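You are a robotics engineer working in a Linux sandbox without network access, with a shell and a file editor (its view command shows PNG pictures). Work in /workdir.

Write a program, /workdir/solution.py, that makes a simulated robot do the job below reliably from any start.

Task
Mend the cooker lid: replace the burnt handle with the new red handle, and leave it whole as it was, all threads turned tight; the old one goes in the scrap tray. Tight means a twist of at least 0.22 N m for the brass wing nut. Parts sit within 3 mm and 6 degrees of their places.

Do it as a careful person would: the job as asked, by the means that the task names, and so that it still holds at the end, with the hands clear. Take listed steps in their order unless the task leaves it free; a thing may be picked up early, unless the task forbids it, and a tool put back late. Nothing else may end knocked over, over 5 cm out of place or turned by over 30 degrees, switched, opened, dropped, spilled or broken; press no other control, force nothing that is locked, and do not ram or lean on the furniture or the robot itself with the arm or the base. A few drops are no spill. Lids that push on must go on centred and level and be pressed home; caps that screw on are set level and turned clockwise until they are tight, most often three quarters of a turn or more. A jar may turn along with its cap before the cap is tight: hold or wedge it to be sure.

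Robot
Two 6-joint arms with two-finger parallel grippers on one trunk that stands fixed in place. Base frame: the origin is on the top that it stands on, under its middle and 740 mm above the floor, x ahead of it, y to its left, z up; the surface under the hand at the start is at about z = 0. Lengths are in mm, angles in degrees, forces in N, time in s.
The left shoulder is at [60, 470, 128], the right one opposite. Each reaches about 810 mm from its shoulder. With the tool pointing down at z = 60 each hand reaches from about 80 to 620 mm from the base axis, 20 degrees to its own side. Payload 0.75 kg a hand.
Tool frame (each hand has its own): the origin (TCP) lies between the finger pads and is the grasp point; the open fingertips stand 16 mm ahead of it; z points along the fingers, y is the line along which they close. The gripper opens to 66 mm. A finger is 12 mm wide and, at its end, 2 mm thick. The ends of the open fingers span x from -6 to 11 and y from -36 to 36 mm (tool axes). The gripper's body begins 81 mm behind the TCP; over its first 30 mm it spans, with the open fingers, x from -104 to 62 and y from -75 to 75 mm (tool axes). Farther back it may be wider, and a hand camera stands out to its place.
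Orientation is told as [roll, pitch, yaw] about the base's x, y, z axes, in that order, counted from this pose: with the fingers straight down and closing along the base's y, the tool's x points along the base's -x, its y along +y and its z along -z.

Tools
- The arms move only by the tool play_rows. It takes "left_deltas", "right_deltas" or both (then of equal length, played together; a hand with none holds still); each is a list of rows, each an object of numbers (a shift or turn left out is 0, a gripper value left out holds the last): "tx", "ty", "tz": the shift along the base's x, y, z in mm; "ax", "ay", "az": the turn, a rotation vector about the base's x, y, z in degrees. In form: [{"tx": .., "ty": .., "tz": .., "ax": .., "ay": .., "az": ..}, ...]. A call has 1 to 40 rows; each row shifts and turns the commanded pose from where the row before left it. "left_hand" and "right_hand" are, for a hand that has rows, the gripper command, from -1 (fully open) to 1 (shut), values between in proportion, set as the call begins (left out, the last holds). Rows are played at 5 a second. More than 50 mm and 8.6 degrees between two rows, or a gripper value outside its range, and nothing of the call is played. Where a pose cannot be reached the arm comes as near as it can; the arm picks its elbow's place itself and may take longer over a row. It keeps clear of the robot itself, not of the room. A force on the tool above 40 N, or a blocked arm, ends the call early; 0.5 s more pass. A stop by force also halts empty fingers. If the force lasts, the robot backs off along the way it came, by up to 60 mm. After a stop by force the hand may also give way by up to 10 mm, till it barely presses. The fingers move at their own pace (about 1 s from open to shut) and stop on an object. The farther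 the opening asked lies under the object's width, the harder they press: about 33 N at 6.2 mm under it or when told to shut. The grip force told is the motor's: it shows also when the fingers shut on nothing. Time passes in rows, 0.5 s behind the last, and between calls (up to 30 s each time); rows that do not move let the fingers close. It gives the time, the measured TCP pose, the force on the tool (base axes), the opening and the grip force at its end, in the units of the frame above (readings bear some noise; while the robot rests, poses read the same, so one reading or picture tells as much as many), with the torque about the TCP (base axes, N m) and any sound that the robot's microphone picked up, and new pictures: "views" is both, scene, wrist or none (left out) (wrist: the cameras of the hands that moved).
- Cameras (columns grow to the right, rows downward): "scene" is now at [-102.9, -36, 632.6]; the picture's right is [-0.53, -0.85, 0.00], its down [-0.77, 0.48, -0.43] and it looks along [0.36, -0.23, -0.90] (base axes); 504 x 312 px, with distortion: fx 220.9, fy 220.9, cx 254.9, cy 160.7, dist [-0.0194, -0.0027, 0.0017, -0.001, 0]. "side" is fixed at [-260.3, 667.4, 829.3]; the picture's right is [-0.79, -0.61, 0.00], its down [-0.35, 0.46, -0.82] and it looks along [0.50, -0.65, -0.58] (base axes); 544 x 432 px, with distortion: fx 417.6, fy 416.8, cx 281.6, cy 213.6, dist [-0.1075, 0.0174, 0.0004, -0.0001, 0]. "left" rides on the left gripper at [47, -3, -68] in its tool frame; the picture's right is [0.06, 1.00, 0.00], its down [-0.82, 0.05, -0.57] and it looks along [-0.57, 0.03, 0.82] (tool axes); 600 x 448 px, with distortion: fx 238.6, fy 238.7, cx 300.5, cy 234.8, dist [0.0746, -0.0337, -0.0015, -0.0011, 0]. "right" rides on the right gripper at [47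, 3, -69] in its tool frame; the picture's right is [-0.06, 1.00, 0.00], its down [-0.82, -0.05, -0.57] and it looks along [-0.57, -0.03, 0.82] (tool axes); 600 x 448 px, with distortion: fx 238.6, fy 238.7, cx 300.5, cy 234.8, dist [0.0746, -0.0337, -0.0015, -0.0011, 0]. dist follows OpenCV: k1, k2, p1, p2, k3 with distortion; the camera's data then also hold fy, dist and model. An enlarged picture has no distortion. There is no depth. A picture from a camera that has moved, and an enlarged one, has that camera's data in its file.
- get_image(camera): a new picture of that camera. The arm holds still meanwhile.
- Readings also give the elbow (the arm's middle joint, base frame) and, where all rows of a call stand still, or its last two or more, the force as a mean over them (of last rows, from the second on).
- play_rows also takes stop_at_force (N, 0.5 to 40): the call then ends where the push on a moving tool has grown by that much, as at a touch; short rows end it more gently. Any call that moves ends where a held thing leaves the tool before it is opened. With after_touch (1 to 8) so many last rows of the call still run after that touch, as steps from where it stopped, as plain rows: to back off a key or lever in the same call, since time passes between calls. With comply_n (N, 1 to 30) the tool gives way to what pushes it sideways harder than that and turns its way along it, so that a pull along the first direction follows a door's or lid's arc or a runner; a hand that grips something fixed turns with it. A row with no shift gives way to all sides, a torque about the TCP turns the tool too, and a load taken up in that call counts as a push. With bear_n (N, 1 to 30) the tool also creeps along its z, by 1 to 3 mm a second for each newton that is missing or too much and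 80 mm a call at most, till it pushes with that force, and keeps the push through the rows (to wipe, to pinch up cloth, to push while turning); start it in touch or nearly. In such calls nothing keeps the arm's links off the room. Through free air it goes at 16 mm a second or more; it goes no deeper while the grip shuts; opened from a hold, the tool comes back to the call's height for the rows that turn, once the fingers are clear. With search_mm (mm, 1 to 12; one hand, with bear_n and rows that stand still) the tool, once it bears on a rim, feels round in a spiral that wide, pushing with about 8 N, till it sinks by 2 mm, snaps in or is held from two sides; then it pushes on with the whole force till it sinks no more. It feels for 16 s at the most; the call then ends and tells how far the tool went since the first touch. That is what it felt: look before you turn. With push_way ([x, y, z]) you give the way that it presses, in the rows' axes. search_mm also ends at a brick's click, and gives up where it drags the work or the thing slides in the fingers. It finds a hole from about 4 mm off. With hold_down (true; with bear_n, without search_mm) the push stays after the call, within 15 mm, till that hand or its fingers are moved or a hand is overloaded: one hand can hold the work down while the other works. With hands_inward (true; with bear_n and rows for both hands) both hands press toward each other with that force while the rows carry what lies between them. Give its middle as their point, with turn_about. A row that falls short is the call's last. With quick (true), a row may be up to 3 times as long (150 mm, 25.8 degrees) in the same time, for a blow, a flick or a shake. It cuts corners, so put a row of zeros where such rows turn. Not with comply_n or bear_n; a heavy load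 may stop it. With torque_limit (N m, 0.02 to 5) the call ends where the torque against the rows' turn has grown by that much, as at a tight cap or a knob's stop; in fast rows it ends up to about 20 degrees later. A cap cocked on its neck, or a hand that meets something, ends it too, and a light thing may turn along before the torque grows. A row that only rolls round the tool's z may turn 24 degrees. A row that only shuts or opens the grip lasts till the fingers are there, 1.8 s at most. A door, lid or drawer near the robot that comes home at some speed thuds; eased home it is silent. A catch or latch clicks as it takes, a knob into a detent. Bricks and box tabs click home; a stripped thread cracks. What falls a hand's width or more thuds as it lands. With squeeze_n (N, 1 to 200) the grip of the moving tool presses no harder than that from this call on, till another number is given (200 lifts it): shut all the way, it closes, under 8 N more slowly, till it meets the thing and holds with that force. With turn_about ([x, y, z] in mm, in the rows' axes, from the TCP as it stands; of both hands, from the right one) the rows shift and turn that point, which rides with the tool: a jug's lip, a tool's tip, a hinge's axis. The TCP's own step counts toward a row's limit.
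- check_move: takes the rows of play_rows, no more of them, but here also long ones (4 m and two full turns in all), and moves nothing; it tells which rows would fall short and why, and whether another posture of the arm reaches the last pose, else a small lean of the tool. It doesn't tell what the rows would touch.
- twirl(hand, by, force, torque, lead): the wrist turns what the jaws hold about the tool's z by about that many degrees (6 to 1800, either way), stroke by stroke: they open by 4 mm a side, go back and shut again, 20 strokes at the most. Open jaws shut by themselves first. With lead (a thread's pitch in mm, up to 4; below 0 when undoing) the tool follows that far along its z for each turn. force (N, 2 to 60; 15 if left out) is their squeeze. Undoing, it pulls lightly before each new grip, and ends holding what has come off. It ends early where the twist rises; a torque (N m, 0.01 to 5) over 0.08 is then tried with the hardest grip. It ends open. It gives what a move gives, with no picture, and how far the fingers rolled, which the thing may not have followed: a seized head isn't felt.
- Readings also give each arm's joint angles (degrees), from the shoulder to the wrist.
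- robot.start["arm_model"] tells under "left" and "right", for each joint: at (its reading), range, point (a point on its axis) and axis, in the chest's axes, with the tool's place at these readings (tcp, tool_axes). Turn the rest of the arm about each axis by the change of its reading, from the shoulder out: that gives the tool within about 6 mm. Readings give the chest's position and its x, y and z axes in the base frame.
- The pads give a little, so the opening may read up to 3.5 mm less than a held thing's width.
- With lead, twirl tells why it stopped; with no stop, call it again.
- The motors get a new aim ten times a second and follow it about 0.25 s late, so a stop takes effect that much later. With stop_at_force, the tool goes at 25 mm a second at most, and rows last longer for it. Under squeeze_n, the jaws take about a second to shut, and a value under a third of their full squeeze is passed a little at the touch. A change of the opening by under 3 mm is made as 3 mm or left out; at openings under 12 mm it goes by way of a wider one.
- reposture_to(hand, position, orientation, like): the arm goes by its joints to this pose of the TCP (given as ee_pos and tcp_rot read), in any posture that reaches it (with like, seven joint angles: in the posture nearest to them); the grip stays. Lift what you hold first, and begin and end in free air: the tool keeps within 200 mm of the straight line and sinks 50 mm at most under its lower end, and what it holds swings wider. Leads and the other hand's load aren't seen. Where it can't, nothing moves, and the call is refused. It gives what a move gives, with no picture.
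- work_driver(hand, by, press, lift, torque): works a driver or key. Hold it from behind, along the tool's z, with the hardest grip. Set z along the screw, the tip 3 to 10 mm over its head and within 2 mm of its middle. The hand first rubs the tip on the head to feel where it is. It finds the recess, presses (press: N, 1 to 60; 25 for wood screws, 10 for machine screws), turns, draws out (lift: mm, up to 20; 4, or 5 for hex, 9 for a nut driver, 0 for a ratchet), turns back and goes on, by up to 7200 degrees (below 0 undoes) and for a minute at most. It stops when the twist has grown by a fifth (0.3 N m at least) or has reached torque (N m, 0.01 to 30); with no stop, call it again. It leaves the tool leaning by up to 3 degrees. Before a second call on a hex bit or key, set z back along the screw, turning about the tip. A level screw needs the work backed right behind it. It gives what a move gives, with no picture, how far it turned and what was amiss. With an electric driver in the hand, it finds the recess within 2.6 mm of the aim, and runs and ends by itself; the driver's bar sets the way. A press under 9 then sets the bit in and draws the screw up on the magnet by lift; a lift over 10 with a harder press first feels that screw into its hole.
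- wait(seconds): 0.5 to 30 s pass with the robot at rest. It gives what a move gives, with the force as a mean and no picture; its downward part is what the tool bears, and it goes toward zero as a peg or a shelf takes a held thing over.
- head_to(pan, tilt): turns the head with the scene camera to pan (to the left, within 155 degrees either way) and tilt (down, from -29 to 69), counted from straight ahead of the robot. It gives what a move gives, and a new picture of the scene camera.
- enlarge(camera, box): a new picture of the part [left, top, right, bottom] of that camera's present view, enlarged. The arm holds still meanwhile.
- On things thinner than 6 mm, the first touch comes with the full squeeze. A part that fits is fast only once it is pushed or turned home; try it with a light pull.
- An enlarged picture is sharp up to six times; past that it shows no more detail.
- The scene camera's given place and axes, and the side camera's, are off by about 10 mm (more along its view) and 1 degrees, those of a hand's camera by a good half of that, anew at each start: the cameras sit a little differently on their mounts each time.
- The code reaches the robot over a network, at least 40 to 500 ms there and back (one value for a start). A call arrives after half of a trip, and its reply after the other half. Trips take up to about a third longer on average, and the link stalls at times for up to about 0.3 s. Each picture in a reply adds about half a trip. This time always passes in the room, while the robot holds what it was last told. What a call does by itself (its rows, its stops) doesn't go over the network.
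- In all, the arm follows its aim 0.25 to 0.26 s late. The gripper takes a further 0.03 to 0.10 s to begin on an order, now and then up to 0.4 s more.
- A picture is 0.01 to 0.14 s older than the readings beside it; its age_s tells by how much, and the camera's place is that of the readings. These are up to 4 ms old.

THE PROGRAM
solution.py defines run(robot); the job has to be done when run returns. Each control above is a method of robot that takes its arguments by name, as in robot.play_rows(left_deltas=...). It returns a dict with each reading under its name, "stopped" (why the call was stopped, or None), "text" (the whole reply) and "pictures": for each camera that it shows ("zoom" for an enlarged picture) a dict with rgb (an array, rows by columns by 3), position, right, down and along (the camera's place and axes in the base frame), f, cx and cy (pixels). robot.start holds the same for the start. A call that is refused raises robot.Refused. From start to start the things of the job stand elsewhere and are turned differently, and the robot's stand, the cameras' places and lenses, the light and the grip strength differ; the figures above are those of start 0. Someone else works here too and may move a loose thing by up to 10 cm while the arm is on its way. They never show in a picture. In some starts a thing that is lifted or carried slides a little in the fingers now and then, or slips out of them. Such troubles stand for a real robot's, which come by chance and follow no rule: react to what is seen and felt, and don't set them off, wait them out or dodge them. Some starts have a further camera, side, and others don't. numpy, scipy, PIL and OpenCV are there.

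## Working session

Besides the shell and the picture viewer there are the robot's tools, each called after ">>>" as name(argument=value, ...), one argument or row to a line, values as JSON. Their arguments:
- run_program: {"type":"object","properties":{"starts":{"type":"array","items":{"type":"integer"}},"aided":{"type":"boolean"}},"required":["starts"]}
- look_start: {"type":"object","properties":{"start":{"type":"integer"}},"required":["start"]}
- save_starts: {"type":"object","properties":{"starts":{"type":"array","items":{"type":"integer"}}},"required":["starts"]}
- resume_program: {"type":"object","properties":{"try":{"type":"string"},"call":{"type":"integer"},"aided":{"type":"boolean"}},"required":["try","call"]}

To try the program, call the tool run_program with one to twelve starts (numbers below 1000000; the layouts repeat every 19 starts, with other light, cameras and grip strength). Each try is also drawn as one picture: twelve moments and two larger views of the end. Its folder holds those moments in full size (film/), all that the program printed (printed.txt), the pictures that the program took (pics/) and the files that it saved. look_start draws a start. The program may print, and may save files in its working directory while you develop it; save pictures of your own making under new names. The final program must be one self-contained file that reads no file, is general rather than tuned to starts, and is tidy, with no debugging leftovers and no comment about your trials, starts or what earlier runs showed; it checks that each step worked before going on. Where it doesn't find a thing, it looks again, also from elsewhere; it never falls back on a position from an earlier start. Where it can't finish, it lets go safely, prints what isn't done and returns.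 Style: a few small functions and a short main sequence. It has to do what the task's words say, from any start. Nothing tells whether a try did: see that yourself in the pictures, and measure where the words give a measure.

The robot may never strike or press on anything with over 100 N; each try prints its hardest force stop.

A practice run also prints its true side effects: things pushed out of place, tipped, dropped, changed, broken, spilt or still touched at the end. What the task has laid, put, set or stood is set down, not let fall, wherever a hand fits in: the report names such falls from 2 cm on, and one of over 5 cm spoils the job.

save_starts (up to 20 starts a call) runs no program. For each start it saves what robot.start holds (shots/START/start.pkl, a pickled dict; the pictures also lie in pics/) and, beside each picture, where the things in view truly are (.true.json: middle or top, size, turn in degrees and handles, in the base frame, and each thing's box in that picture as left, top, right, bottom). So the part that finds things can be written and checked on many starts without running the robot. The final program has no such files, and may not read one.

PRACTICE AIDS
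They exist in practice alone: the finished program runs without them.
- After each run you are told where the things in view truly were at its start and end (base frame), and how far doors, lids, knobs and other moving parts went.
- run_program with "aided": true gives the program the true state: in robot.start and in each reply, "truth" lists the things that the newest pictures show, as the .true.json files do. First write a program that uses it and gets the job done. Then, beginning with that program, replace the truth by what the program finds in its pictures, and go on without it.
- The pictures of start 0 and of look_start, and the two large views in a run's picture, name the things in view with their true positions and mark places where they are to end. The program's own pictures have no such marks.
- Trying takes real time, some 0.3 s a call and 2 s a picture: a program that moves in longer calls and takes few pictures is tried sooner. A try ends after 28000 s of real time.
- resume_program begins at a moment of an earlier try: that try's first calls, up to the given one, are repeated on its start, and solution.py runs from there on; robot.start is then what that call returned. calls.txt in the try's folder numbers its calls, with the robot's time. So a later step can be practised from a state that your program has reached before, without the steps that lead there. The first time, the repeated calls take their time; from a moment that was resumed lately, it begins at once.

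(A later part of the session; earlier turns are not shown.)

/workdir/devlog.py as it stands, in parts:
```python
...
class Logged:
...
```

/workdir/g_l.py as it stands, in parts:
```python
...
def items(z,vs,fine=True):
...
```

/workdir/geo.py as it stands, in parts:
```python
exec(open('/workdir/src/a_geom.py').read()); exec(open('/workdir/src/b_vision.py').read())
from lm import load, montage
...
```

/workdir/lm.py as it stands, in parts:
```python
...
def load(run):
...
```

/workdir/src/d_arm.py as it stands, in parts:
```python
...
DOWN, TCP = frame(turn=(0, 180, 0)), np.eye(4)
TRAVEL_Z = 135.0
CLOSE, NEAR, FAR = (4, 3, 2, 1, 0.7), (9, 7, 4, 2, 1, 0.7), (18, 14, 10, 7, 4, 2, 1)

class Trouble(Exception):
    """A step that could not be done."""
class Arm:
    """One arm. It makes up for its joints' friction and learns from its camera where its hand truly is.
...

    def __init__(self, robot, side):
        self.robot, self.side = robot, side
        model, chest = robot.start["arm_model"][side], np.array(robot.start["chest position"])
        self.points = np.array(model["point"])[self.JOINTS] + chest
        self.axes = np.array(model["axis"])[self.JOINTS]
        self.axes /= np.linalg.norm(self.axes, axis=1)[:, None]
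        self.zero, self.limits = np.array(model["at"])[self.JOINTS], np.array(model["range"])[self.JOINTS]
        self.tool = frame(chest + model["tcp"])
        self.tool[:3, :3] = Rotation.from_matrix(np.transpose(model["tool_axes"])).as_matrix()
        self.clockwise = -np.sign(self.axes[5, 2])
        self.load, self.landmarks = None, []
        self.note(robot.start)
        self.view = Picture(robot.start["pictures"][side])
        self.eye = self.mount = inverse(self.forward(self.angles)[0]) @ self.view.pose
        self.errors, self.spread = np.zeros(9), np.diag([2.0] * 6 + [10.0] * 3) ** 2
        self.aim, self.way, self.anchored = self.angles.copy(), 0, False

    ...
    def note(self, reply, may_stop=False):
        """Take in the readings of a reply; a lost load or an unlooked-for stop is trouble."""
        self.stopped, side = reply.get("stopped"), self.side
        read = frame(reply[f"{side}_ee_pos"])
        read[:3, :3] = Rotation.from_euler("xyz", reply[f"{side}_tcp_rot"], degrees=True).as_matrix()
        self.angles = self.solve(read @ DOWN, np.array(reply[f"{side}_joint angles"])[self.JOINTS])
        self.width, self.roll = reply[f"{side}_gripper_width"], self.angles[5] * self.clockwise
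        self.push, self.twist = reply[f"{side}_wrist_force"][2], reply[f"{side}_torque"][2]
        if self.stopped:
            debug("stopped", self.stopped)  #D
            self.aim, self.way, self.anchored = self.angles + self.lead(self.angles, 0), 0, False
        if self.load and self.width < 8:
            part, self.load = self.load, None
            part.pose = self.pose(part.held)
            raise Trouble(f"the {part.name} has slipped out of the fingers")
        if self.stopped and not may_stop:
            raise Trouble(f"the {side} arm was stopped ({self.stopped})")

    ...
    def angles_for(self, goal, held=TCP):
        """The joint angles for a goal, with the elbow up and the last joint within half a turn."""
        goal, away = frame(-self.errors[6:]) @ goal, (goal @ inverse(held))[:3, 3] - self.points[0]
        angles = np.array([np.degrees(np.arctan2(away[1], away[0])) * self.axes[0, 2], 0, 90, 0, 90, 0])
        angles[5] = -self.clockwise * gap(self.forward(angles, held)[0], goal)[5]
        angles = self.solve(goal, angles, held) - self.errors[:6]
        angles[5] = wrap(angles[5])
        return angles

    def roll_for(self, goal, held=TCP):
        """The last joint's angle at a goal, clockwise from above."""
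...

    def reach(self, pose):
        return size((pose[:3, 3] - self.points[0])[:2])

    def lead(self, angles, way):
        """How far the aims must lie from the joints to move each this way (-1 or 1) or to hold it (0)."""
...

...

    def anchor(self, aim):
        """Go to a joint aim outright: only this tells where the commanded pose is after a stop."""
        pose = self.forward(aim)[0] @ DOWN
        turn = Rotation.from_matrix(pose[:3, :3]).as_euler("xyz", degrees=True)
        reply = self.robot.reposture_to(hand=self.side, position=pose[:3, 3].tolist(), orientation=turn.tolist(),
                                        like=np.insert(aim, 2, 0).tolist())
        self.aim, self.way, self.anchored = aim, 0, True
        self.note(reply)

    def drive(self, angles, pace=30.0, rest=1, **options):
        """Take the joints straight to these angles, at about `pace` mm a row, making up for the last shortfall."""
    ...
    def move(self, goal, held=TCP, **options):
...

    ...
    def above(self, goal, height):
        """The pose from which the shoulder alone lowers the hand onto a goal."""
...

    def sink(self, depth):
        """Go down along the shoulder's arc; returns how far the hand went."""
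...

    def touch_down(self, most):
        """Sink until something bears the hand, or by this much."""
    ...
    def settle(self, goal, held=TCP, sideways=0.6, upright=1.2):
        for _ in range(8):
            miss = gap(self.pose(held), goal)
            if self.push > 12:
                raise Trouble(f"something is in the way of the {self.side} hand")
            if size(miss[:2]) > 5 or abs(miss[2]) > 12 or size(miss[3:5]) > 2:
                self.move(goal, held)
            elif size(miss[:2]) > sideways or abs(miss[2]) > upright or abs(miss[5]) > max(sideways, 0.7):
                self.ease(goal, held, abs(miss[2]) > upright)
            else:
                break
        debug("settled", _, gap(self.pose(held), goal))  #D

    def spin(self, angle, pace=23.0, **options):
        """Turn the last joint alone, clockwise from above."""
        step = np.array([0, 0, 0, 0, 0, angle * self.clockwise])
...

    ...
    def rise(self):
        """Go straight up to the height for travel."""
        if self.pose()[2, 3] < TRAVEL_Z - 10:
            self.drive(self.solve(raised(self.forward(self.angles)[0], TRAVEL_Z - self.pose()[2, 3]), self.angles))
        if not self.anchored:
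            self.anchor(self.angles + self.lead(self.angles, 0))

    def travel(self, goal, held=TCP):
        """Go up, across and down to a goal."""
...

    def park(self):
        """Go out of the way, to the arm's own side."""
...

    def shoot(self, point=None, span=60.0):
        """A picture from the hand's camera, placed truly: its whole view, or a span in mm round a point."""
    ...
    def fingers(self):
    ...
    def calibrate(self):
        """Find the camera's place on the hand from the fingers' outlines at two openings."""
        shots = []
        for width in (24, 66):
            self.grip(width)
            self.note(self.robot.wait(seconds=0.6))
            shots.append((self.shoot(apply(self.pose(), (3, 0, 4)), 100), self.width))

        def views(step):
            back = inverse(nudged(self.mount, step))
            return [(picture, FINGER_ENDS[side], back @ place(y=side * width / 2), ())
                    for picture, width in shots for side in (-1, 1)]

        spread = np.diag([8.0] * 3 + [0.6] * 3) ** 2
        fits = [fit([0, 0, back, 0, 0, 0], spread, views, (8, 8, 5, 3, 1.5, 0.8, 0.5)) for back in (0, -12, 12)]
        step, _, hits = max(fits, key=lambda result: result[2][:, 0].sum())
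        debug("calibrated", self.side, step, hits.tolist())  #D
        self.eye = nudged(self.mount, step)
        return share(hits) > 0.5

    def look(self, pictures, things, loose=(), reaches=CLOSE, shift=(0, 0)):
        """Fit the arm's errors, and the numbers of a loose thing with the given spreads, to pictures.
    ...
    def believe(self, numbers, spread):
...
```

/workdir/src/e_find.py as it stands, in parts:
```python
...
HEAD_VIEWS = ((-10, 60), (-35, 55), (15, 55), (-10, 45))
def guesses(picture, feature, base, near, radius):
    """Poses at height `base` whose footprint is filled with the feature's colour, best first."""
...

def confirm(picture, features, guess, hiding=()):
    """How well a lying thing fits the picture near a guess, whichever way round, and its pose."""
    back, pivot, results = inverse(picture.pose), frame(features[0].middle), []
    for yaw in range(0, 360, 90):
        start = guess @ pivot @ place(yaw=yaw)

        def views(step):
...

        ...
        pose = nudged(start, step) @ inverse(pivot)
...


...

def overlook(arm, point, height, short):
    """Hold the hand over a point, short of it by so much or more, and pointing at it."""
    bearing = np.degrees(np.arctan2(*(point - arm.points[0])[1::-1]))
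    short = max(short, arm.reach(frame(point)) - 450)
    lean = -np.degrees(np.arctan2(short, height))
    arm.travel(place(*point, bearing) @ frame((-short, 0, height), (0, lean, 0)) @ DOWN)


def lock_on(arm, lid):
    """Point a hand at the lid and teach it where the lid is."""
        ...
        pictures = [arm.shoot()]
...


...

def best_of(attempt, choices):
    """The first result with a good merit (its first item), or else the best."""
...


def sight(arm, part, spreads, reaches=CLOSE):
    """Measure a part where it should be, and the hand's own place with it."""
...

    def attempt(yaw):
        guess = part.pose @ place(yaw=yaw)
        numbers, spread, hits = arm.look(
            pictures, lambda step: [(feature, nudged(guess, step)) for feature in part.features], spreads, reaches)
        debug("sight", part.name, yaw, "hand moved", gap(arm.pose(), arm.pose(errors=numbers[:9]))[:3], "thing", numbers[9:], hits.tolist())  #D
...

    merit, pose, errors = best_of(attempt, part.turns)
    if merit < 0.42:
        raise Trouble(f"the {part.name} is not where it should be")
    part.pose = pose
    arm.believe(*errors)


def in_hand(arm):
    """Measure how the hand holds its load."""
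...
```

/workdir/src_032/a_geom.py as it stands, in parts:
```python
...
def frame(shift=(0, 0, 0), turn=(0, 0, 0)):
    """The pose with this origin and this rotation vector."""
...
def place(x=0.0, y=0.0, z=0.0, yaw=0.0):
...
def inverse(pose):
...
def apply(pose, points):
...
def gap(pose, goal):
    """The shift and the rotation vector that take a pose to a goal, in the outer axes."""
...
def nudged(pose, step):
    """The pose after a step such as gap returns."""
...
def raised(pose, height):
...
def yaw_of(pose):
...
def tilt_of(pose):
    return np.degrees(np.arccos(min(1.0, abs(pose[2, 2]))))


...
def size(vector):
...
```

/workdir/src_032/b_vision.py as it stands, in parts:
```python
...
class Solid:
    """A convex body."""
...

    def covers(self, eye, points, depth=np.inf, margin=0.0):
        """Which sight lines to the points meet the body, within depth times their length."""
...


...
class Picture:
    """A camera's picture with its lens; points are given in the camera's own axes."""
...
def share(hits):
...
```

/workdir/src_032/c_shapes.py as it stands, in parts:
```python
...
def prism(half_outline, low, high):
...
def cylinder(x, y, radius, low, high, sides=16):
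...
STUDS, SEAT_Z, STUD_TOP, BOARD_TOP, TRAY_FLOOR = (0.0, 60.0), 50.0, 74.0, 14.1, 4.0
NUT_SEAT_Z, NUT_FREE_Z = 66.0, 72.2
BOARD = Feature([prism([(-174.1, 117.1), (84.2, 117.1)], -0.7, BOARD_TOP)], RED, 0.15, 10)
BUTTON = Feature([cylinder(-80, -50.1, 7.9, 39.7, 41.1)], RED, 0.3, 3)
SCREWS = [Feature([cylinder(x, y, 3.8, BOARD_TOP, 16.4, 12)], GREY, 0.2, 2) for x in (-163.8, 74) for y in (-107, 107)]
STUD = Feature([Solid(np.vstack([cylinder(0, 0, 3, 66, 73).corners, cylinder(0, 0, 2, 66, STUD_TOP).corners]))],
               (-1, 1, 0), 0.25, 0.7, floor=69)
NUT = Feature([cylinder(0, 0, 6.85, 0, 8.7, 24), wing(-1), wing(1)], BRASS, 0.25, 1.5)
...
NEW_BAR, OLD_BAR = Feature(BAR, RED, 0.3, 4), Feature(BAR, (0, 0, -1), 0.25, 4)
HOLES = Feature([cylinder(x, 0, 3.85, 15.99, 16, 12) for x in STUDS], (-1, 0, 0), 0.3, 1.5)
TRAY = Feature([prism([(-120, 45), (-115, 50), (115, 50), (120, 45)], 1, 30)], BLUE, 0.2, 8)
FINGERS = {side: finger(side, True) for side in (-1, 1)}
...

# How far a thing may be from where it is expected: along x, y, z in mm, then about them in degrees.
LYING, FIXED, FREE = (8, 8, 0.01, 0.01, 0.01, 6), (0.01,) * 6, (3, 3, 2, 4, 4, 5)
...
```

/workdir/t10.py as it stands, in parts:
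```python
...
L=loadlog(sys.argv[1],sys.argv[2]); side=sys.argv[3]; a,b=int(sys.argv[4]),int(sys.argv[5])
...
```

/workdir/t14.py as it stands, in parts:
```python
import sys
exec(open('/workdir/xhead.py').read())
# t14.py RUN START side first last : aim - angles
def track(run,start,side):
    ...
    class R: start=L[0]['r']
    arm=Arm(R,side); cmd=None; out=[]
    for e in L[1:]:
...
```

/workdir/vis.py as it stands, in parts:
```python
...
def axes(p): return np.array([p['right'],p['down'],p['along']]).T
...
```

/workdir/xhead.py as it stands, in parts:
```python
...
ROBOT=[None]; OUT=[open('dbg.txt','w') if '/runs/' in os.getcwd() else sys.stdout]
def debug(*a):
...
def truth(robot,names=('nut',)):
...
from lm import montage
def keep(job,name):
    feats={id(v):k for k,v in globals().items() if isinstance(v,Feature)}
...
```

View /workdir/pics/m.png

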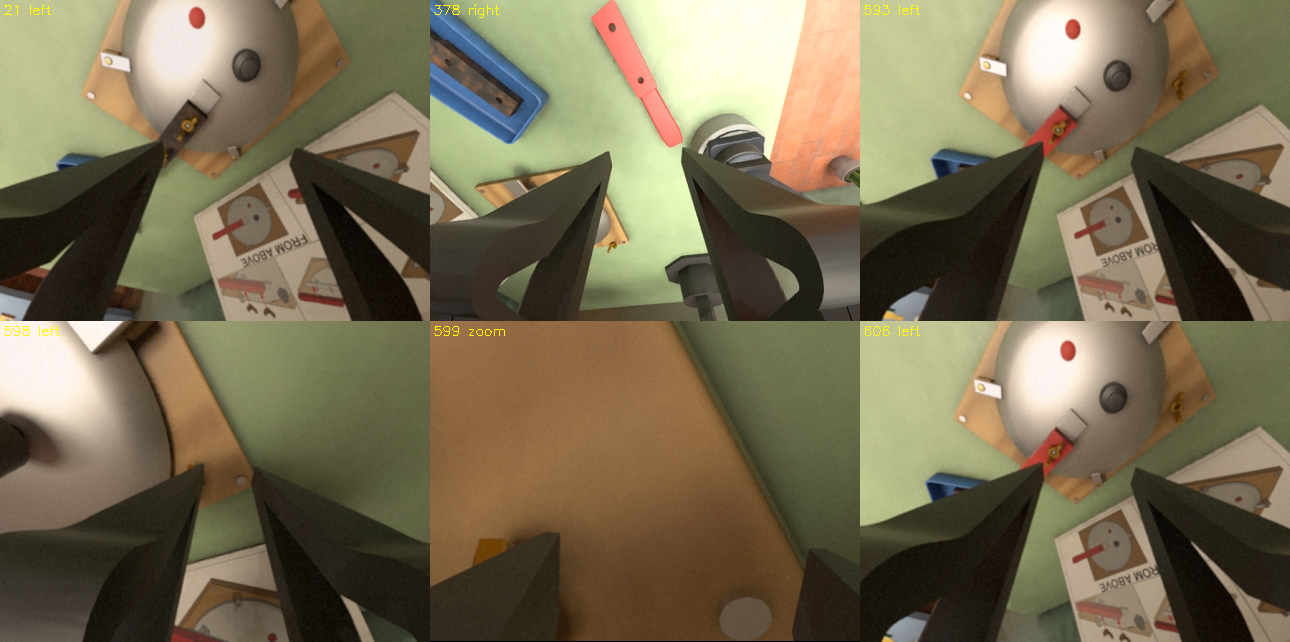

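```bash
cd /workdir; cp -r src src_034; python3 - <<'E'
def sub(path, a, b, n=1):
    s=open(path).read(); assert s.count(a)>=1,(path,a); open(path,'w').write(s.replace(a,b,n))
sub('src/a_geom.py','np.arccos(min(1.0, abs(pose[2, 2])))','np.arccos(np.clip(pose[2, 2], -1, 1))')
sub('src/b_vision.py','''    def covers(self''','''    def distance(self, points):
        """About how far the nearest of the points is from the body; below 0 inside it."""
        return (np.atleast_2d(points) @ self.planes[:, :3].T + self.planes[:, 3]).max(1).min()

    def covers(self''')
s=open('src/c_shapes.py').read()
i=s.index('# How far a thing may be')
s=s[:i].rstrip('\n')+'''
DOME = Solid(np.vstack([cylinder(-45, 0, radius, BOARD_TOP, top, 32).corners
                        for radius, top in ((106, 22), (100, 27.3), (84, 34.4), (65, 38.4), (20, 44))]))
CLAMPS = [Solid(apply(place(-45, yaw=yaw), prism([(98, 9), (128, 9)], BOARD_TOP, 34).corners))
          for yaw in (60, -60, 180)]
VALVE = cylinder(-85, 9, 13, 40, 68)

# How far a thing may be from where it is expected: along x, y, z in mm, then about them in degrees.
FLAT, FREE = (8, 8, 0.01, 0.01, 0.01, 6), (5, 5, 4, 4, 4, 6)
FIXED, ON_STUD = (0.01,) * 6, (0.01, 0.01, 1, 0.01, 0.01, 20)


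class Part:
    """A thing of the job: its outlines, the spot and span for a close look, and where it was last seen.

    `lies` are the ways it may lie and `give` how freely it may tilt or be raised, for a search;
    `turns` are tried where it is expected, and `slack` is how far it may slide in the fingers.
    """

    lies, give, turns = [place(yaw=yaw) for yaw in (0, 90, 180, 270)], 0.12, (0,)

    def __init__(self, name, features, focus, span, bodies=()):
        self.name, self.features, self.focus, self.span = name, features, focus, span
        self.bodies = features[0].solids + list(bodies)
        self.pose, self.held, self.leeway, self.lost = None, None, FLAT, True

    def middle(self, pose=None):
        return apply(self.pose if pose is None else pose, self.features[0].middle)

    def lowest(self, pose):
        return min(apply(pose, body.corners)[:, 2].min() for body in self.bodies)

    def put(self, pose, leeway):
        self.pose, self.leeway, self.lost = pose, leeway, False


class Handle(Part):
    lies = [place(yaw=yaw) @ frame(turn=(0, pitch, 0)) for pitch in (0, 20, -20) for yaw in (0, 180)]
    give, slack = 1.0, (3, 0.5, 2, 2, 8, 2)


class Nut(Part):
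    """A wing nut with its stud; `height` is how high the turns counted have taken it, or None off the stud."""

    lies = [place(yaw=yaw) @ frame(turn=(roll, 0, 0)) for roll in (0, 113, -113) for yaw in range(0, 180, 30)]
    give, slack, turns = 1.0, (1.5, 0.3, 1.5, 1, 4, 6), (0, 22, -22, 45, -45, 68, -68, 90)

    def __init__(self, name):
        super().__init__(name, [NUT], NUT.middle, 55)
        self.stud = self.height = None

    def thread(self, height, yaw):
        self.height = height
        self.put(self.stud @ place(z=height, yaw=yaw), ON_STUD)


class Scene:
    """The things of the job."""

    def __init__(self):
        self.lid = Part("lid", [BOARD, BUTTON], BOARD.middle, 400, [DOME, VALVE, *CLAMPS])
        self.tray = Part("scrap tray", [TRAY], TRAY.middle, 300)
        self.old = Handle("burnt handle", [OLD_BAR], (50, 0, 8), 180)
        self.new = Handle("red handle", [NEW_BAR, HOLES], (30, 0, 16), 110)
        self.nuts = [Nut("inner wing nut"), Nut("outer wing nut")]

    def others(self, part):
        return [other for other in (self.lid, self.tray, self.old, self.new, *self.nuts) if other is not part]

    def clearance(self, part, points):
        """How far these points are from everything but the part."""
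        return min(body.distance(apply(inverse(other.pose), points))
                   for other in self.others(part) for body in other.bodies)

    def finger_room(self, part, grip, opening):
        """How far the open fingers, 3 mm above a grip on a part, are from other things."""
        edges = np.vstack(np.linspace(*np.split(FINGERS[1].corners[:8], 2), 13)) + (0, opening / 2, 0)
        return self.clearance(part, apply(raised(part.pose @ grip, 3), np.vstack([edges, edges * (1, -1, 1)])))

    def rest(self, part, pose):
        """Note where a part was seen; one that is about flat on the board or the table is exactly so."""
        middle = apply(inverse(self.lid.pose), part.middle(pose)) * (1, 1, 0)
        floor = BOARD_TOP * (BOARD.solids[0].distance(middle) < 0)
        if tilt_of(pose) < 9 and abs(pose[2, 3] - floor) < 12:
            part.put(place(*pose[:2, 3], floor, yaw_of(pose)), FLAT)
        else:
            part.put(pose, FREE)
'''
open('src/c_shapes.py','w').write(s)

p='src/d_arm.py'
sub(p,'''    def __init__(self, robot, side):
        self.robot, self.side = robot, side''','''    def __init__(self, robot, side, scene):
        self.robot, self.side, self.scene = robot, side, scene''')
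sub(p,'self.aim, self.way, self.anchored = self.angles.copy(), 0, False','self.aim, self.way = self.angles.copy(), 0')
sub(p,'self.aim, self.way, self.anchored = self.angles + self.lead(self.angles, 0), 0, False','self.aim, self.way = self.angles + self.lead(self.angles, 0), 0')
sub(p,'''        if self.load and self.width < 8:
            part, self.load = self.load, None
            part.pose = self.pose(part.held)
''','''        if self.load and self.width < EMPTY:
            part, self.load = self.load, None
            part.pose, part.lost = self.pose(part.held), True
''')
sub(p,'''TRAVEL_Z = 135.0
''','''TRAVEL_Z, EMPTY = 135.0, 1.0
''')
sub(p,'''    def anchor(self, aim):
        """Go to a joint aim outright: only this tells where the commanded pose is after a stop."""
''','''    def anchor(self, aim=None):
        """Go to a joint aim outright, or stay: this sets the commanded pose, which drifts with rows and stops."""
        aim = self.angles + self.lead(self.angles, 0) if aim is None else aim
''')
sub(p,'self.aim, self.way, self.anchored = aim, 0, True','self.aim, self.way = aim, 0')
sub(p,'''        if not self.anchored:
            self.anchor(self.angles + self.lead(self.angles, 0))
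''','''        self.anchor()
''')
sub(p,'''        debug("settled", _, gap(self.pose(held), goal))  #D
''','''        debug("settled", _, gap(self.pose(held), goal))  #D
        if size(miss[:2]) > sideways + 4 or abs(miss[2]) > upright + 6:
            raise Trouble(f"the {self.side} hand does not get to its place")
''')
sub(p,'''        self.eye = nudged(self.mount, step)
        return share(hits) > 0.5
''','''        if share(hits) < 0.45:
            raise Trouble(f"the {self.side} hand's camera does not make out its fingers")
        self.eye = nudged(self.mount, step)
''')

s=open('src/e_find.py').read()
a=s.index('def confirm('); b=s.index('def overlook(')
s=s[:a]+'''def confirm(picture, part, guess, hiding=()):
    """How well a part fits the picture near a guess, whichever way it lies, and its pose."""
    back, pivot = inverse(picture.pose), frame(part.features[0].middle)
    ray = np.r_[gap(picture.pose, guess @ pivot)[:3], 0, 0, 0]
    spread = np.diag([8.0, 8.0, 5.0, 12 * part.give, 12 * part.give, 10.0]) ** 2 + np.outer(ray, ray) * (part.give / 8) ** 2

    def attempt(lie):
        def pose(step):
            return nudged(guess @ pivot @ lie, step) @ inverse(pivot)

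        def views(step):
            return [(picture, feature, back @ pose(step), hiding) for feature in part.features]

        reaches = np.array([12, 12, 8, 6, 4, 2, 1]) * np.clip(pivot[0, 3] / 50, 0.5, 1.0)
        step, _, hits = fit(np.zeros(6), spread, views, reaches)
        return np.mean([share(row) for row in hits]), pose(step)

    return max(map(attempt, part.lies), key=lambda result: result[0])


def survey(robot, part):
    """Find a part on the table with the head's camera, turning the head if need be."""
    for pan, tilt in HEAD_VIEWS:
        view = Picture(robot.head_to(pan=pan, tilt=tilt)["pictures"]["scene"])
        for guess in guesses(view, part.features[0], 0.0, (250, -80), 400):
            box = view.box(apply(inverse(view.pose), part.middle(guess)), max(360, 1.3 * part.span))
            merit, pose = confirm(Picture(robot.enlarge(camera="scene", box=box)["pictures"]["zoom"]), part, guess)
            debug("survey", part.name, merit, pose[:3, 3], yaw_of(pose), tilt_of(pose))  #D
            if merit > 0.65:
                ray = pose[:3, 3] - view.pose[:3, 3]
                part.pose = place(*(pose[:3, 3] - ray * pose[2, 3] / ray[2]), yaw_of(pose))
                return
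    raise Trouble(f"the {part.name} is not to be seen")


'''+s[b:]
a=s.index('def lock_on('); b=s.index('def best_of(')
s=s[:a]+'''def lock_on(arm):
    """Point a hand at the lid and teach it where the lid is."""
    lid = arm.scene.lid
    arm.landmarks = [(feature, lid.pose) for feature in lid.features + SCREWS]
    for height, short in ((200, 0), (160, 40), (240, 80)):
        overlook(arm, apply(lid.pose, BOARD.middle), height, short)
        pictures = [arm.shoot()]
        for shift in sorted(product((0, -22, 22, -44, 44), repeat=2), key=size):
            numbers, spread, hits = arm.look(pictures, lambda _: [], reaches=FAR, shift=shift)
            debug("lock on", shift, hits.tolist(), numbers)  #D
            if share(hits) > 0.65:
                return arm.believe(numbers, spread)
    raise Trouble(f"the {arm.side} hand's camera does not find the lid")


def bearings(arm, *spots):
    """Refresh where the hand is from the landmarks, with a close look at these spots."""
    pictures = [arm.shoot()] + [arm.shoot(spot, 40) for spot in spots]
    before = arm.pose()  #D
    numbers, spread, hits = arm.look(pictures, lambda _: [])
    if share(hits) > 0.5:
        arm.believe(numbers, spread)
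    debug("bearings: hand moved", gap(before, arm.pose()), hits.tolist())  #D


def locate(arm, part):
    """Find a loose part with the hand's camera, from several places round where it was last seen."""
    last = part.middle() * (1, 1, 0)
    around = place(*last, arm.bearing(last))
    twins = [other.middle() for other in arm.scene.others(part) if other.features == part.features]
    for offset in ((-20, 0), (-120, 0), (-40, -120), (-40, 120), (60, 0)):
        overlook(arm, apply(around, (*offset, 0)), 200, 0)
        view = arm.shoot()
        for base in (0.0, 45.0):
            for guess in guesses(view, part.features[0], base, last, 260):
                merit, pose = confirm(arm.shoot(part.middle(guess), 3.6 * part.features[0].half[0]), part, guess, arm.fingers())
                debug("locate", part.name, offset, base, merit, pose[:3, 3], yaw_of(pose), tilt_of(pose))  #D
                if merit > 0.55 and all(size(part.middle(pose) - twin) > 25 for twin in twins):
                    return arm.scene.rest(part, pose)
    raise Trouble(f"the {arm.side} hand's camera does not find the {part.name}")


'''+s[b:]
s=s.replace('''    bearing = np.degrees(np.arctan2(*(point - arm.points[0])[1::-1]))
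    short = max''','''    short = max''').replace('place(*point, bearing) @ frame((-short','place(*point, arm.bearing(point)) @ frame((-short')
s=s.replace('def sight(arm, part, spreads, reaches=CLOSE):','def sight(arm, part, reaches=CLOSE):').replace('for feature in part.features], spreads, reaches)','for feature in part.features], part.leeway, reaches)')
s=s.replace('''    if merit < 0.42:
        raise Trouble(f"the {part.name} is not where''','''    if merit < 0.42:
        part.lost = True
        raise Trouble(f"the {part.name} is not where''')
s=s.replace('guess = part.pose @ place(yaw=yaw)','guess = nudged(part.pose, np.r_[0, 0, 0, 0, 0, yaw])')
open('src/e_find.py','w').write(s.rstrip('\n')+'\n')
sub(p,'''    def reach(self, pose):''','''    def bearing(self, point):
        return np.degrees(np.arctan2(*(point - self.points[0])[1::-1]))

    def reach(self, pose):''')
sub(p,'''        goal, away = frame(-self.errors[6:]) @ goal, (goal @ inverse(held))[:3, 3] - self.points[0]
        angles = np.array([np.degrees(np.arctan2(away[1], away[0])) * self.axes[0, 2], 0, 90, 0, 90, 0])
''','''        goal = frame(-self.errors[6:]) @ goal
        angles = np.array([self.bearing((goal @ inverse(held))[:3, 3]) * self.axes[0, 2], 0, 90, 0, 90, 0])
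''')
E
cat > src/f_task.py <<'E'
# ---------------------------------------------------------------- gripping and setting down

OPENING = 46.0


def approach(arm, part, grip, opening=OPENING):
    """Bring the open fingers round a part, looking at it on the way."""
    arm.travel(raised(part.pose @ grip, 32))
    arm.grip(opening)
    sight(arm, part, NEAR)
    arm.settle(raised(part.pose @ grip, 32), sideways=1.5, upright=6)
    arm.move(raised(part.pose @ grip, 2), pace=10)


def grasp(arm, part, grip, widths, upright=1.8):
    """Look at a part between the open fingers, centre on it and shut them to a width within these."""
    sight(arm, part)
    arm.settle(part.pose @ grip, sideways=0.8, upright=upright)
    arm.grip(0)
    debug("gripped", part.name, part.pose[2, 3], "width", arm.width, gap(part.pose @ grip, arm.pose()))  #D
    if not widths[0] < arm.width < widths[1]:
        raise Trouble(f"the fingers miss the {part.name}")
    arm.load, part.held = part, inverse(arm.pose()) @ part.pose


def lift(arm, height):
    arm.move(raised(arm.pose(), height), pace=4)
    in_hand(arm)


def release(arm):
    part, arm.load = arm.load, None
    part.put(arm.pose(part.held), FREE)
    arm.grip(arm.width + 12)


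def set_down(arm, spot):
    """Take the load to a spot, lower it until it stands, let go and see where it is."""
    part = arm.load
    arm.travel(raised(spot, 30), part.held)
    in_hand(arm)
    bearings(arm)
    arm.move(raised(spot, 8), part.held, pace=10)
    arm.touch_down(26)
    release(arm)
    sight(arm, part)
    debug("set down", part.name, part.pose[:3, 3], yaw_of(part.pose), tilt_of(part.pose))  #D
    arm.scene.rest(part, part.pose)
    arm.move(raised(arm.pose(), 50), pace=15)


def open_table(arm, part):
    """The place on the table, within easy reach, that is farthest from other things; its x points away."""
    inward = -np.sign(arm.points[0, 1])
    spots = [place(*arm.points[0, :2], 0, inward * angle) @ place(310) for angle in range(-20, 61, 10)]
    return max(spots, key=lambda spot: min(170, arm.scene.clearance(part, spot[:3, 3])) - abs(spot[1, 3]) / 20)


def let_go(arm):
    """Empty the hand: a nut on its stud stays there, anything loose is laid on the open table."""
    part = arm.load
    if part and part.leeway is not ON_STUD:
        spot = open_table(arm, part)
        tool = spot @ place(yaw=-np.clip(arm.roll, -150, 150)) @ DOWN
        arm.travel(raised(tool, 25 + max(16, -part.lowest(tool @ part.held))))
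        arm.touch_down(60)
        release(arm)
        part.lost = True
    arm.load = None
    arm.grip(max(arm.width, 25))
    arm.rise()


# ---------------------------------------------------------------- the wing nuts
# The fingers take a nut by its hub, with the wings between them.

PICK_GRIP, TURN_GRIP = place(0.8, 0, 17.3) @ DOWN, place(0.8, 0, 18.8) @ DOWN
HUB, WING, WING_TIPS, BAR_WIDTH = (10, 16), (EMPTY, 6), (30, 38), (20, 35)
TIGHT = 0.46  # N m as read at the wrist, whose own friction takes up to 0.1 of it


def facing(arm, pose, roll):
    """A nut's pose, the way round that puts the last joint nearest to an angle."""
    return min((pose, pose @ place(yaw=180)), key=lambda way: abs(arm.roll_for(way @ TURN_GRIP) - roll))


def reach_for(arm, nut, way):
    """Bring the open fingers round a nut on its stud, for strokes clockwise (1) or the other way (-1)."""
    for _ in range(2):
        nut.pose = facing(arm, nut.pose, -70 * way)
        arm.travel(raised(nut.pose @ TURN_GRIP, 32))
        sight(arm, nut, NEAR)
    approach(arm, nut, TURN_GRIP)


def take_hold(arm, nut):
    """Grip a nut on its stud, and count the angle by which it lagged in the last stroke."""
    expected = nut.pose
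    grasp(arm, nut, TURN_GRIP, HUB)
    nut.height += gap(expected, nut.pose)[5] / 360


def stroke(arm, nut, roll, **options):
    """Turn the held nut until the last joint is at an angle."""
    before = arm.roll
    arm.spin(roll - before, **options)
    nut.height -= (arm.roll - before) / 360
    nut.pose = nut.pose @ place(z=(before - arm.roll) / 360, yaw=before - arm.roll)
    debug("stroke", before, arm.roll, "height", nut.height, "twist", arm.twist, "width", arm.width)  #D


def wind_back(arm, nut, way):
    """Let go of a nut and turn the hand back for the next stroke, with the fingertips clear of the handle."""
    arm.load, nut.pose = None, facing(arm, nut.pose, -70 * way)
    arm.grip(OPENING)
    tips = apply(arm.pose(), (0, 0, 16))[2]
    if tips < NUT_SEAT_Z + 4.5:
        arm.sink(tips - NUT_SEAT_Z - 6)
    arm.anchor()
    arm.spin(arm.roll_for(nut.pose @ TURN_GRIP) - arm.roll, torque_limit=0.3)
    if arm.stopped:
        raise Trouble(f"a finger catches beside the {nut.name}")


def comes_up(arm):
    """Pull lightly at the held nut; if it follows, it is off its stud and is lifted clear."""
    risen = 0.0
    for _ in range(3):
        risen -= arm.sink(-4)
        debug("pulled", risen, arm.push)  #D
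        if risen > 3:
            arm.load.height, arm.load.leeway = None, FREE
            lift(arm, 20)
            return True
    return False


def unscrew(arm, nut):
    """Turn a nut off its stud, half a turn at a time, and lift it."""
    reach_for(arm, nut, -1)
    for _ in range(20):
        take_hold(arm, nut)
        last = nut.height + (arm.roll + 50) / 360 > NUT_FREE_Z - 0.1
        stroke(arm, nut, -160 if last else -50)
        if last and comes_up(arm):
            return
        wind_back(arm, nut, -1)
    raise Trouble(f"the {nut.name} does not come off")


def corner_for(arm, nut):
    """The free corner of the board that this arm reaches best, as a nut's pose."""
    spots = [arm.scene.lid.pose @ place(BOARD.middle[0] + x * 115, y * 78, BOARD_TOP, -56 * x * y)
             for x in (-1, 1) for y in (-1, 1)]
    taken = [other.middle() for other in arm.scene.others(nut)]
    spot = min(spots, key=lambda spot: abs(arm.reach(spot) - 350)
               + sum(20 * max(0, 70 - size(spot[:3, 3] - middle)) for middle in taken))
    return facing(arm, spot, np.clip(arm.roll, -50, 50))


def move_by_wing(arm, nut):
    """Take a hemmed-in nut by whichever wing has more room, and stand it in a corner."""
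    grip = max((place(x, 0, 26.5) @ DOWN for x in (15, -9)), key=lambda grip: arm.scene.finger_room(nut, grip, 16))
    approach(arm, nut, grip, 16)
    grasp(arm, nut, grip, WING)
    lift(arm, 24)
    set_down(arm, corner_for(arm, nut))


def pick_nut(arm, nut):
    """Lift a loose nut by its hub."""
    nut.pose = facing(arm, nut.pose, 0)
    debug("room", arm.scene.finger_room(nut, PICK_GRIP, 25))  #D
    if arm.scene.finger_room(nut, PICK_GRIP, 25) < 3:
        move_by_wing(arm, nut)
    approach(arm, nut, PICK_GRIP, 25)
    grasp(arm, nut, PICK_GRIP, HUB, 0.6)
    lift(arm, 20)


def start_thread(arm, nut):
    """Set the held nut on its stud and give it a first long turn, until the thread holds it."""
    for shift in sorted(product((0, -1.5, 1.5), repeat=2), key=size):
        top = nut.stud @ place(*shift, NUT_FREE_Z)
        top = top @ place(yaw=arm.roll_for(top @ PICK_GRIP) + 160)
        arm.travel(raised(top, 24) @ place(0, 5), nut.held)
        in_hand(arm)
        slid = gap(inverse(PICK_GRIP), nut.held)
        debug("slid", slid)  #D
        if size(slid[:2]) > 3.5 or size(slid[3:5]) > (4 if any(shift) else 8):
            raise Trouble(f"the {nut.name} has slid in the fingers")
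        held = nudged(inverse(PICK_GRIP), slid * [1, 1, 1, 0, 0, 0])
        arm.landmarks.append((STUD, nut.stud))
        bearings(arm, top[:3, 3])
        arm.landmarks.pop()
        arm.move(raised(top, 7), held, pace=10)
        arm.settle(arm.above(top, 5), held, sideways=0.45)
        arm.touch_down(12)
        debug("on stud", gap(top, arm.pose(held)), arm.push)  #D
        nut.thread(NUT_FREE_Z, gap(nut.stud, arm.pose(nut.held))[5])
        stroke(arm, nut, 160, torque_limit=0.3)
        if not comes_up(arm):
            return wind_back(arm, nut, 1)
    raise Trouble(f"the thread does not take the {nut.name}")


def screw_down(arm, nut):
    """Run a started nut down its stud, half a turn at a time, until it is tight."""
    for _ in range(20):
        take_hold(arm, nut)
        stroke(arm, nut, 50, torque_limit=0.2)
        if arm.stopped or nut.height < NUT_SEAT_Z + 0.1:
            while arm.twist < TIGHT and arm.roll < 155:
                stroke(arm, nut, arm.roll + 4)
            if arm.twist >= TIGHT:
                break
        wind_back(arm, nut, 1)
    else:
        raise Trouble(f"the {nut.name} does not come tight")
    arm.load = None
    arm.grip(OPENING)
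    sight(arm, nut)
    debug("tight", nut.height, nut.pose[2, 3], yaw_of(nut.pose))  #D
    if nut.pose[2, 3] > NUT_SEAT_Z + 2:
        raise Trouble(f"the {nut.name} binds above its seat")
    arm.rise()


# ---------------------------------------------------------------- the handles

OPEN_SPACE = frame((230, -260, 190)) @ DOWN


def handle_grip(along, lean):
    """The tool's pose on a handle, leaning to its far end, with the camera looking at the holes."""
    return frame((along, 0, 2), (0, lean, 0)) @ place(-8.4, 0, 16, 180) @ DOWN


def best_grip(arm, handle, goal):
    """The grip nearest to upright and to the middle that has room, and serves a handle here and at its goal."""
    def cost(choice):
        total = abs(choice[0] - 75) / 30 + choice[1] / 10
        total += max(0, 4 - arm.scene.finger_room(handle, handle_grip(*choice), OPENING))
        for pose in (handle.pose, goal):
            tool = pose @ handle_grip(*choice)
            elbow = arm.angles_for(raised(tool, TRAVEL_Z - tool[2, 3]))[2]
            total += max(0, 45 - elbow) / 3 + max(0, 160 - size(tool[:2, 3])) / 5
        return total

    choice = min(product(range(45, 151, 15), range(0, 26, 5)), key=cost)
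    debug("grip", choice, cost(choice))  #D
    return handle_grip(*choice)


def pick_handle(arm, handle, goal):
    """Grip a handle so that it can be taken to a goal, and lift it."""
    if handle.lost:
        locate(arm, handle)
    grip = best_grip(arm, handle, goal)
    roll = arm.roll_for(handle.pose @ grip)
    skew = frame(grip[:3, 3]) @ place(yaw=roll - np.clip(roll, -166, 166)) @ frame(-grip[:3, 3])
    approach(arm, handle, skew @ grip)
    grasp(arm, handle, skew @ grip, BAR_WIDTH)
    handle.held = handle.held @ skew
    lift(arm, 36)


def swing_round(arm, goal):
    """Turn the load for a goal where there is room for it."""
    arm.rise()
    angles = arm.angles_for(OPEN_SPACE)
    for angles[5] in (arm.angles[5], arm.angles_for(goal, arm.load.held)[5]):
        arm.drive(angles)


def seat_handle(arm, seat):
    """Bring the holes of the held handle over the studs, feel them in and lower it to its seat."""
    handle, middle = arm.load, place(np.mean(STUDS))
    for shift in sorted(product((0, -1.8, 1.8), repeat=2), key=size):
        goal = seat @ middle @ place(*shift)
        arm.travel(raised(seat, 34), handle.held)
        in_hand(arm)
        for height in (9, 6):
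            bearings(arm)
            arm.settle(arm.above(raised(goal, 22), height), handle.held @ middle, sideways=0.5)
        arm.touch_down(gap(goal, arm.pose(handle.held @ middle))[2] - 19)
        in_hand(arm)
        holes = apply(inverse(seat) @ arm.pose(handle.held), [(stud, 0, 0) for stud in STUDS])
        debug("holes", holes.ravel())  #D
        if holes[:, 2].max() < STUD_TOP - SEAT_Z - 1.7:
            break
    else:
        raise Trouble("the red handle does not go onto the studs")
    for height in (12, 5):
        arm.move(raised(seat @ middle, height), handle.held @ middle, pace=5)
        debug("lowered", gap(seat @ middle, arm.pose(handle.held @ middle)), arm.push)  #D
    arm.touch_down(10)
    release(arm)
    sight(arm, handle)
    debug("seated", gap(seat, handle.pose))  #D
    if size(gap(seat @ middle, handle.pose @ middle)[:3]) > 4.5:
        raise Trouble("the red handle does not sit on its seat")
    handle.put(seat, FIXED)
    arm.move(raised(arm.pose(), 50), pace=15)


def bed_in(arm, tray):
    """The pose for a handle in the middle of the tray, with its far end toward the arm."""
    ways = [tray.pose @ place(z=TRAY_FLOOR, yaw=yaw) @ place(-OLD_BAR.middle[0]) for yaw in (0, 180)]
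    return max(ways, key=arm.reach)
E
cat > src/g_job.py <<'E'
# ---------------------------------------------------------------- the job


class Job:
    """The steps of the job. Each begins with empty hands and can be taken up again after trouble."""

    def __init__(self, robot):
        self.robot, self.scene, self.active = robot, Scene(), None
        self.arms = {side: Arm(robot, side, self.scene) for side in ("right", "left")}

    def use(self, arm):
        """Make an arm ready for work, with the other out of its way."""
        if self.active not in (None, arm):
            self.active.park()
        self.active = arm
        if arm.eye is arm.mount:
            arm.park()
            arm.calibrate()
        if not arm.landmarks:
            lock_on(arm)
        return arm

    def arm_for(self, nut):
        """The arm nearer to a nut's stud; it finds the nut again if that is lost."""
        arm = self.use(min(self.arms.values(), key=lambda arm: arm.reach(nut.stud)))
        if nut.lost:
            locate(arm, nut)
            off = gap(nut.stud, nut.pose)
            if size(off[:2]) < 6 and off[2] > SEAT_Z and tilt_of(nut.pose) < 15:
                nut.thread(nut.height or NUT_FREE_Z, off[5])
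            else:
                nut.height = None
        return arm

    def look_around(self):
        scene = self.scene
        for arm in self.arms.values():
            arm.park()
        for part in (scene.lid, scene.tray, scene.new):
            survey(self.robot, part)
        scene.old.put(raised(scene.lid.pose, SEAT_Z), FIXED)
        for nut, stud in zip(scene.nuts, STUDS):
            nut.stud = scene.lid.pose @ place(stud)
            nut.thread(NUT_SEAT_Z, 0)

    def take_off(self, nut):
        arm = self.arm_for(nut)
        if nut.height:
            unscrew(arm, nut)
        else:
            pick_nut(arm, nut)
        set_down(arm, corner_for(arm, nut))

    def scrap(self, handle):
        arm, tray = self.use(self.arms["right"]), self.scene.tray
        locate(arm, tray)
        sight(arm, tray)
        pick_handle(arm, handle, bed_in(arm, tray))
        arm.travel(raised(bed_in(arm, tray), 110), handle.held)
        sight(arm, tray, NEAR)
        set_down(arm, bed_in(arm, tray))
        ends = apply(inverse(tray.pose) @ handle.pose, np.vstack([body.corners for body in handle.bodies]))
        debug("in tray", abs(ends).max(0))  #D
        if np.any(abs(ends).max(0) > (120, 50, 32)):
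            raise Trouble("the burnt handle does not lie in the tray")

    def fit(self, handle):
        arm, seat = self.use(self.arms["right"]), raised(self.scene.lid.pose, SEAT_Z)
        pick_handle(arm, handle, seat)
        swing_round(arm, seat)
        seat_handle(arm, seat)

    def put_on(self, nut):
        arm = self.arm_for(nut)
        if nut.height:
            reach_for(arm, nut, 1)
        else:
            pick_nut(arm, nut)
            start_thread(arm, nut)
        screw_down(arm, nut)

    def clear(self):
        """Empty the working hand and lift it; it will find its bearings afresh."""
        if self.active:
            self.active.landmarks = []
            let_go(self.active)

    def finish(self):
        self.clear()
        for arm in self.arms.values():
            arm.park()

    def persist(self, step, *parts):
        """Try a step until it is done, a few times at most; returns whether it is."""
        for attempt in range(6):
            try:
                if attempt:
                    self.clear()
                step(*parts)
                return True
            except (Trouble, self.robot.Refused) as trouble:
                print(f"Trouble: {trouble}.")
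                debug("TROUBLE", trouble); truth(self.robot, ("nut", "handle", "tray"))  #D
        return False


def run(robot):
    job = Job(robot)
    job = begin(robot)  #D
    old, new, (inner, outer) = job.scene.old, job.scene.new, job.scene.nuts
    steps = [("find the parts", job.look_around),
             ("take off the inner nut", job.take_off, inner),
             ("take off the outer nut", job.take_off, outer),
             ("lay the burnt handle in the scrap tray", job.scrap, old),
             ("fit the red handle", job.fit, new),
             ("screw the inner nut tight", job.put_on, inner),
             ("screw the outer nut tight", job.put_on, outer)]
    steps = steps[FIRST[0]:]  #D
    while steps and job.persist(*steps[0][1:]):
        steps.pop(0)
        keep(job, str(7 - len(steps)))  #D
    job.persist(job.finish)
    if steps:
        print("Not done: " + "; ".join(step[0] for step in steps) + ".")
E
python3 - <<'E'
s=open('/workdir/xhead.py').read()
i=s.index('def keep(')
s=s[:i]+'''def parts_of(job):
    c=job.scene; return dict(lid=c.lid,tray=c.tray,old=c.old,new=c.new,a=c.nuts[0],b=c.nuts[1])
LEE=dict(FLAT=FLAT,FREE=FREE,FIXED=FIXED,ON_STUD=ON_STUD)
def keep(job,name):
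    P=parts_of(job)
    st=dict(parts={k:{a:v for a,v in p.__dict__.items() if a not in('name','features','focus','span','turns','bodies')} for k,p in P.items()})
    st['arms']={s:{k:getattr(a,k) for k in a.__dict__ if k not in('robot','view','load','landmarks','scene')} for s,a in job.arms.items()}
    st['load']={s:[k for k,p in P.items() if p is a.load] for s,a in job.arms.items()}
    st['locked']={s:bool(a.landmarks) for s,a in job.arms.items()}
    st['active']=job.active and job.active.side; st['start']=START[0]; st['n']=job.robot.n
    pickle.dump(st,open(f'state_{name}.pkl','wb')); debug('KEPT',name,'call',job.robot.n,'t',job.robot.time)
START=[None]; FIRST=[0]; RESUME=[None]
def restore(robot,run,name):
    st=pickle.load(open(f'/workdir/runs/{run}/state_{name}.pkl','rb'))
    robot.start=START[0]=st['start']; job=Job(robot); robot.n=st['n']
    P=parts_of(job)
    for k,d in st['parts'].items():
        P[k].__dict__.update(d); P[k].leeway=[v for v in LEE.values() if v==P[k].leeway][0]
    for s,a in job.arms.items():
        a.__dict__.update(st['arms'][s]); a.load=P[st['load'][s][0]] if st['load'][s] else None
        if st['locked'][s]: a.landmarks=[(f,P['lid'].pose) for f in P['lid'].features+SCREWS]
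    job.active=st['active'] and job.arms[st['active']]
    return job
def begin(robot,run=None,name=None):
    robot=ROBOT[0]=Logged(robot)
    if RESUME[0]: run,name=RESUME[0]; FIRST[0]=int(name) if name.isdigit() else 0
    if run is None: START[0]=robot.start; return Job(robot)
    job=restore(robot,run,name)
    r=robot.wait(seconds=0.5)
    for a in job.arms.values(): a.note(r)
    return job
'''
open('/workdir/xhead.py','w').write(s)
E
sed -i 's/Arm(R,side)/Arm(R,side,None)/' t10.py t14.py
cat > t20.py <<'E'
# offline: survey with the new confirm on logged pictures
exec(open('/workdir/xhead.py').read())
import json,re
OUT[0]=open('/dev/null','w')
for run,starts in ((31,(20,21,22,23,24,25,27,28,29,30,31,32)),(34,range(34,46))):
  for s in starts:
    f=open(f'/workdir/runs/{run:03d}_start{s}/log.pkl','rb'); L=[pickle.load(f) for _ in range(14)]
    sc=Scene(); k=[i for i,e in enumerate(L) if e['name']=='head_to']; out=[]
    old=[l for l in open(f'/workdir/runs/{run:03d}_start{s}/dbg.txt') if 'survey' in l]
    for part,i in zip((sc.lid,sc.tray,sc.new),k):
        view=Picture(L[i]['r']['pictures']['scene']); g=guesses(view,part.features[0],0.0,(250,-80),400)[0]
        t=time.time(); m,p=confirm(Picture(L[i+1]['r']['pictures']['zoom']),part,g)
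        out.append('%.2f (%.0f %.0f %.0f) %.0f t%.0f %.1fs'%(m,*p[:3,3],yaw_of(p),tilt_of(p),time.time()-t))
    print(s,' | '.join(out),'  OLD',[re.search(r' (\d\.\d+) ',l).group(1) for l in old])
E
python3 t20.py
```

```text
20 0.97 (352 -68 4) -90 t1 0.1s | 0.99 (360 -359 -7) 164 t1 0.1s | 0.96 (223 -195 -13) -179 t16 0.3s   OLD ['0.97', '1.0', '0.9']
21 0.98 (337 73 -6) -89 t1 0.1s | 1.00 (342 -214 -20) 120 t1 0.1s | 1.00 (121 -188 -10) 109 t1 0.3s   OLD ['0.98', '1.0', '1.0']
22 0.98 (252 42 -6) -91 t1 0.1s | 0.97 (343 -231 -18) 77 t2 0.1s | 1.00 (14 -103 -13) -38 t0 0.3s   OLD ['0.98', '0.97', '0.99']
23 0.97 (298 113 -5) -91 t0 0.1s | 0.96 (346 -197 -12) 94 t2 0.1s | 1.00 (93 -152 -3) -134 t2 0.3s   OLD ['0.97', '0.96', '0.98']
24 0.98 (301 3 -12) -91 t1 0.1s | 0.98 (410 -338 -13) 67 t3 0.1s | 0.99 (103 -154 -13) -59 t4 0.3s   OLD ['0.97', '0.96', '1.0']
25 0.97 (269 181 -4) -90 t1 0.1s | 0.95 (174 -212 -6) 20 t3 0.1s | 1.00 (251 30 -4) -132 t2 0.3s   OLD ['0.97', '0.95', '1.0']
27 0.97 (311 121 -14) -89 t1 0.1s | 0.99 (470 -199 -21) 106 t1 0.1s | 0.94 (88 -207 -38) 1 t17 0.3s   OLD ['0.97', '0.94', '0.94']
28 0.97 (244 35 22) -89 t1 0.1s | 0.93 (361 -208 11) 91 t1 0.1s | 1.00 (149 -252 19) 133 t1 0.3s   OLD ['0.97', '0.9', '0.99']
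29 0.97 (302 76 -4) -90 t0 0.1s | 0.97 (369 -259 -16) 94 t1 0.1s | 1.00 (188 -236 -19) 110 t2 0.3s   OLD ['0.97', '0.96', '0.96']
30 0.95 (367 180 6) -91 t1 0.1s | 0.99 (478 -165 -2) 116 t1 0.1s | 1.00 (241 -191 -11) 135 t4 0.2s   OLD ['0.95', '0.99', '0.98']
31 0.97 (351 -9 -14) -89 t1 0.1s | 0.94 (464 -306 -25) 95 t2 0.1s | 1.00 (159 -241 -26) 126 t2 0.2s   OLD ['0.97', '0.86', '0.94']
32 0.97 (310 69 8) -90 t1 0.1s | 0.88 (459 -282 -3) 90 t1 0.1s | 0.98 (139 -253 2) 5 t2 0.3s   OLD ['0.97', '0.87', '0.98']
34 0.97 (351 -4 17) -89 t0 0.1s | 0.82 (356 -290 -7) 97 t1 0.1s | 0.95 (129 -148 8) -100 t1 0.2s   OLD ['0.97', '0.9', '0.97']
35 0.97 (360 20 10) -90 t0 0.1s | 0.90 (311 -295 -0) 96 t0 0.1s | 1.00 (184 -245 -0) 110 t2 0.2s   OLD ['0.97', '0.91', '0.98']
36 0.97 (301 80 4) -89 t1 0.1s | 1.00 (456 -231 1) 78 t3 0.1s | 1.00 (189 -293 5) 54 t1 0.3s   OLD ['0.97', '1.0', '1.0']
37 0.97 (350 176 -7) -90 t1 0.1s | 0.92 (423 -79 -13) 124 t2 0.1s | 0.96 (190 -112 -10) -88 t2 0.3s   OLD ['0.97', '0.92', '0.95']
38 0.97 (243 -90 -10) -90 t2 0.1s | 1.00 (332 -431 -14) 99 t2 0.1s | 1.00 (18 -103 -27) -57 t5 0.2s   OLD ['0.98', '1.0', '0.97']
39 0.97 (350 -83 -4) -90 t0 0.1s | 0.94 (356 -374 -16) 164 t1 0.1s | 0.96 (221 -210 -23) -178 t17 0.2s   OLD ['0.97', '0.93', '0.94']
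40 0.97 (359 72 -7) -90 t1 0.1s | 0.99 (360 -215 -18) 120 t1 0.1s | 0.97 (140 -187 -12) 108 t2 0.3s   OLD ['0.97', '0.99', '0.97']
41 0.98 (267 28 -23) -89 t1 0.1s | 0.99 (364 -243 -30) 79 t2 0.1s | 0.00 (149 -215 0) 145 t0 0.1s   OLD ['0.98', '0.38', '0.94', '0.99']
42 0.97 (312 118 2) -91 t1 0.1s | 0.96 (357 -193 -4) 94 t1 0.1s | 1.00 (105 -145 2) -134 t2 0.2s   OLD ['0.97', '0.94', '0.98']
43 0.97 (294 14 -12) -90 t2 0.1s | 0.99 (411 -325 -10) 68 t3 0.1s | 1.00 (99 -147 -10) -58 t3 0.2s   OLD ['0.97', '0.99', '1.0']
44 0.96 (252 170 -2) -90 t1 0.1s | 0.90 (154 -222 -5) 19 t3 0.1s | 1.00 (233 18 -2) -133 t2 0.2s   OLD ['0.96', '0.94', '1.0']
45 0.97 (356 170 -12) -90 t1 0.1s | 0.98 (487 -100 -11) 81 t2 0.1s | 0.98 (109 -84 -13) 55 t1 0.2s   OLD ['0.97', '0.98', '0.98']
```

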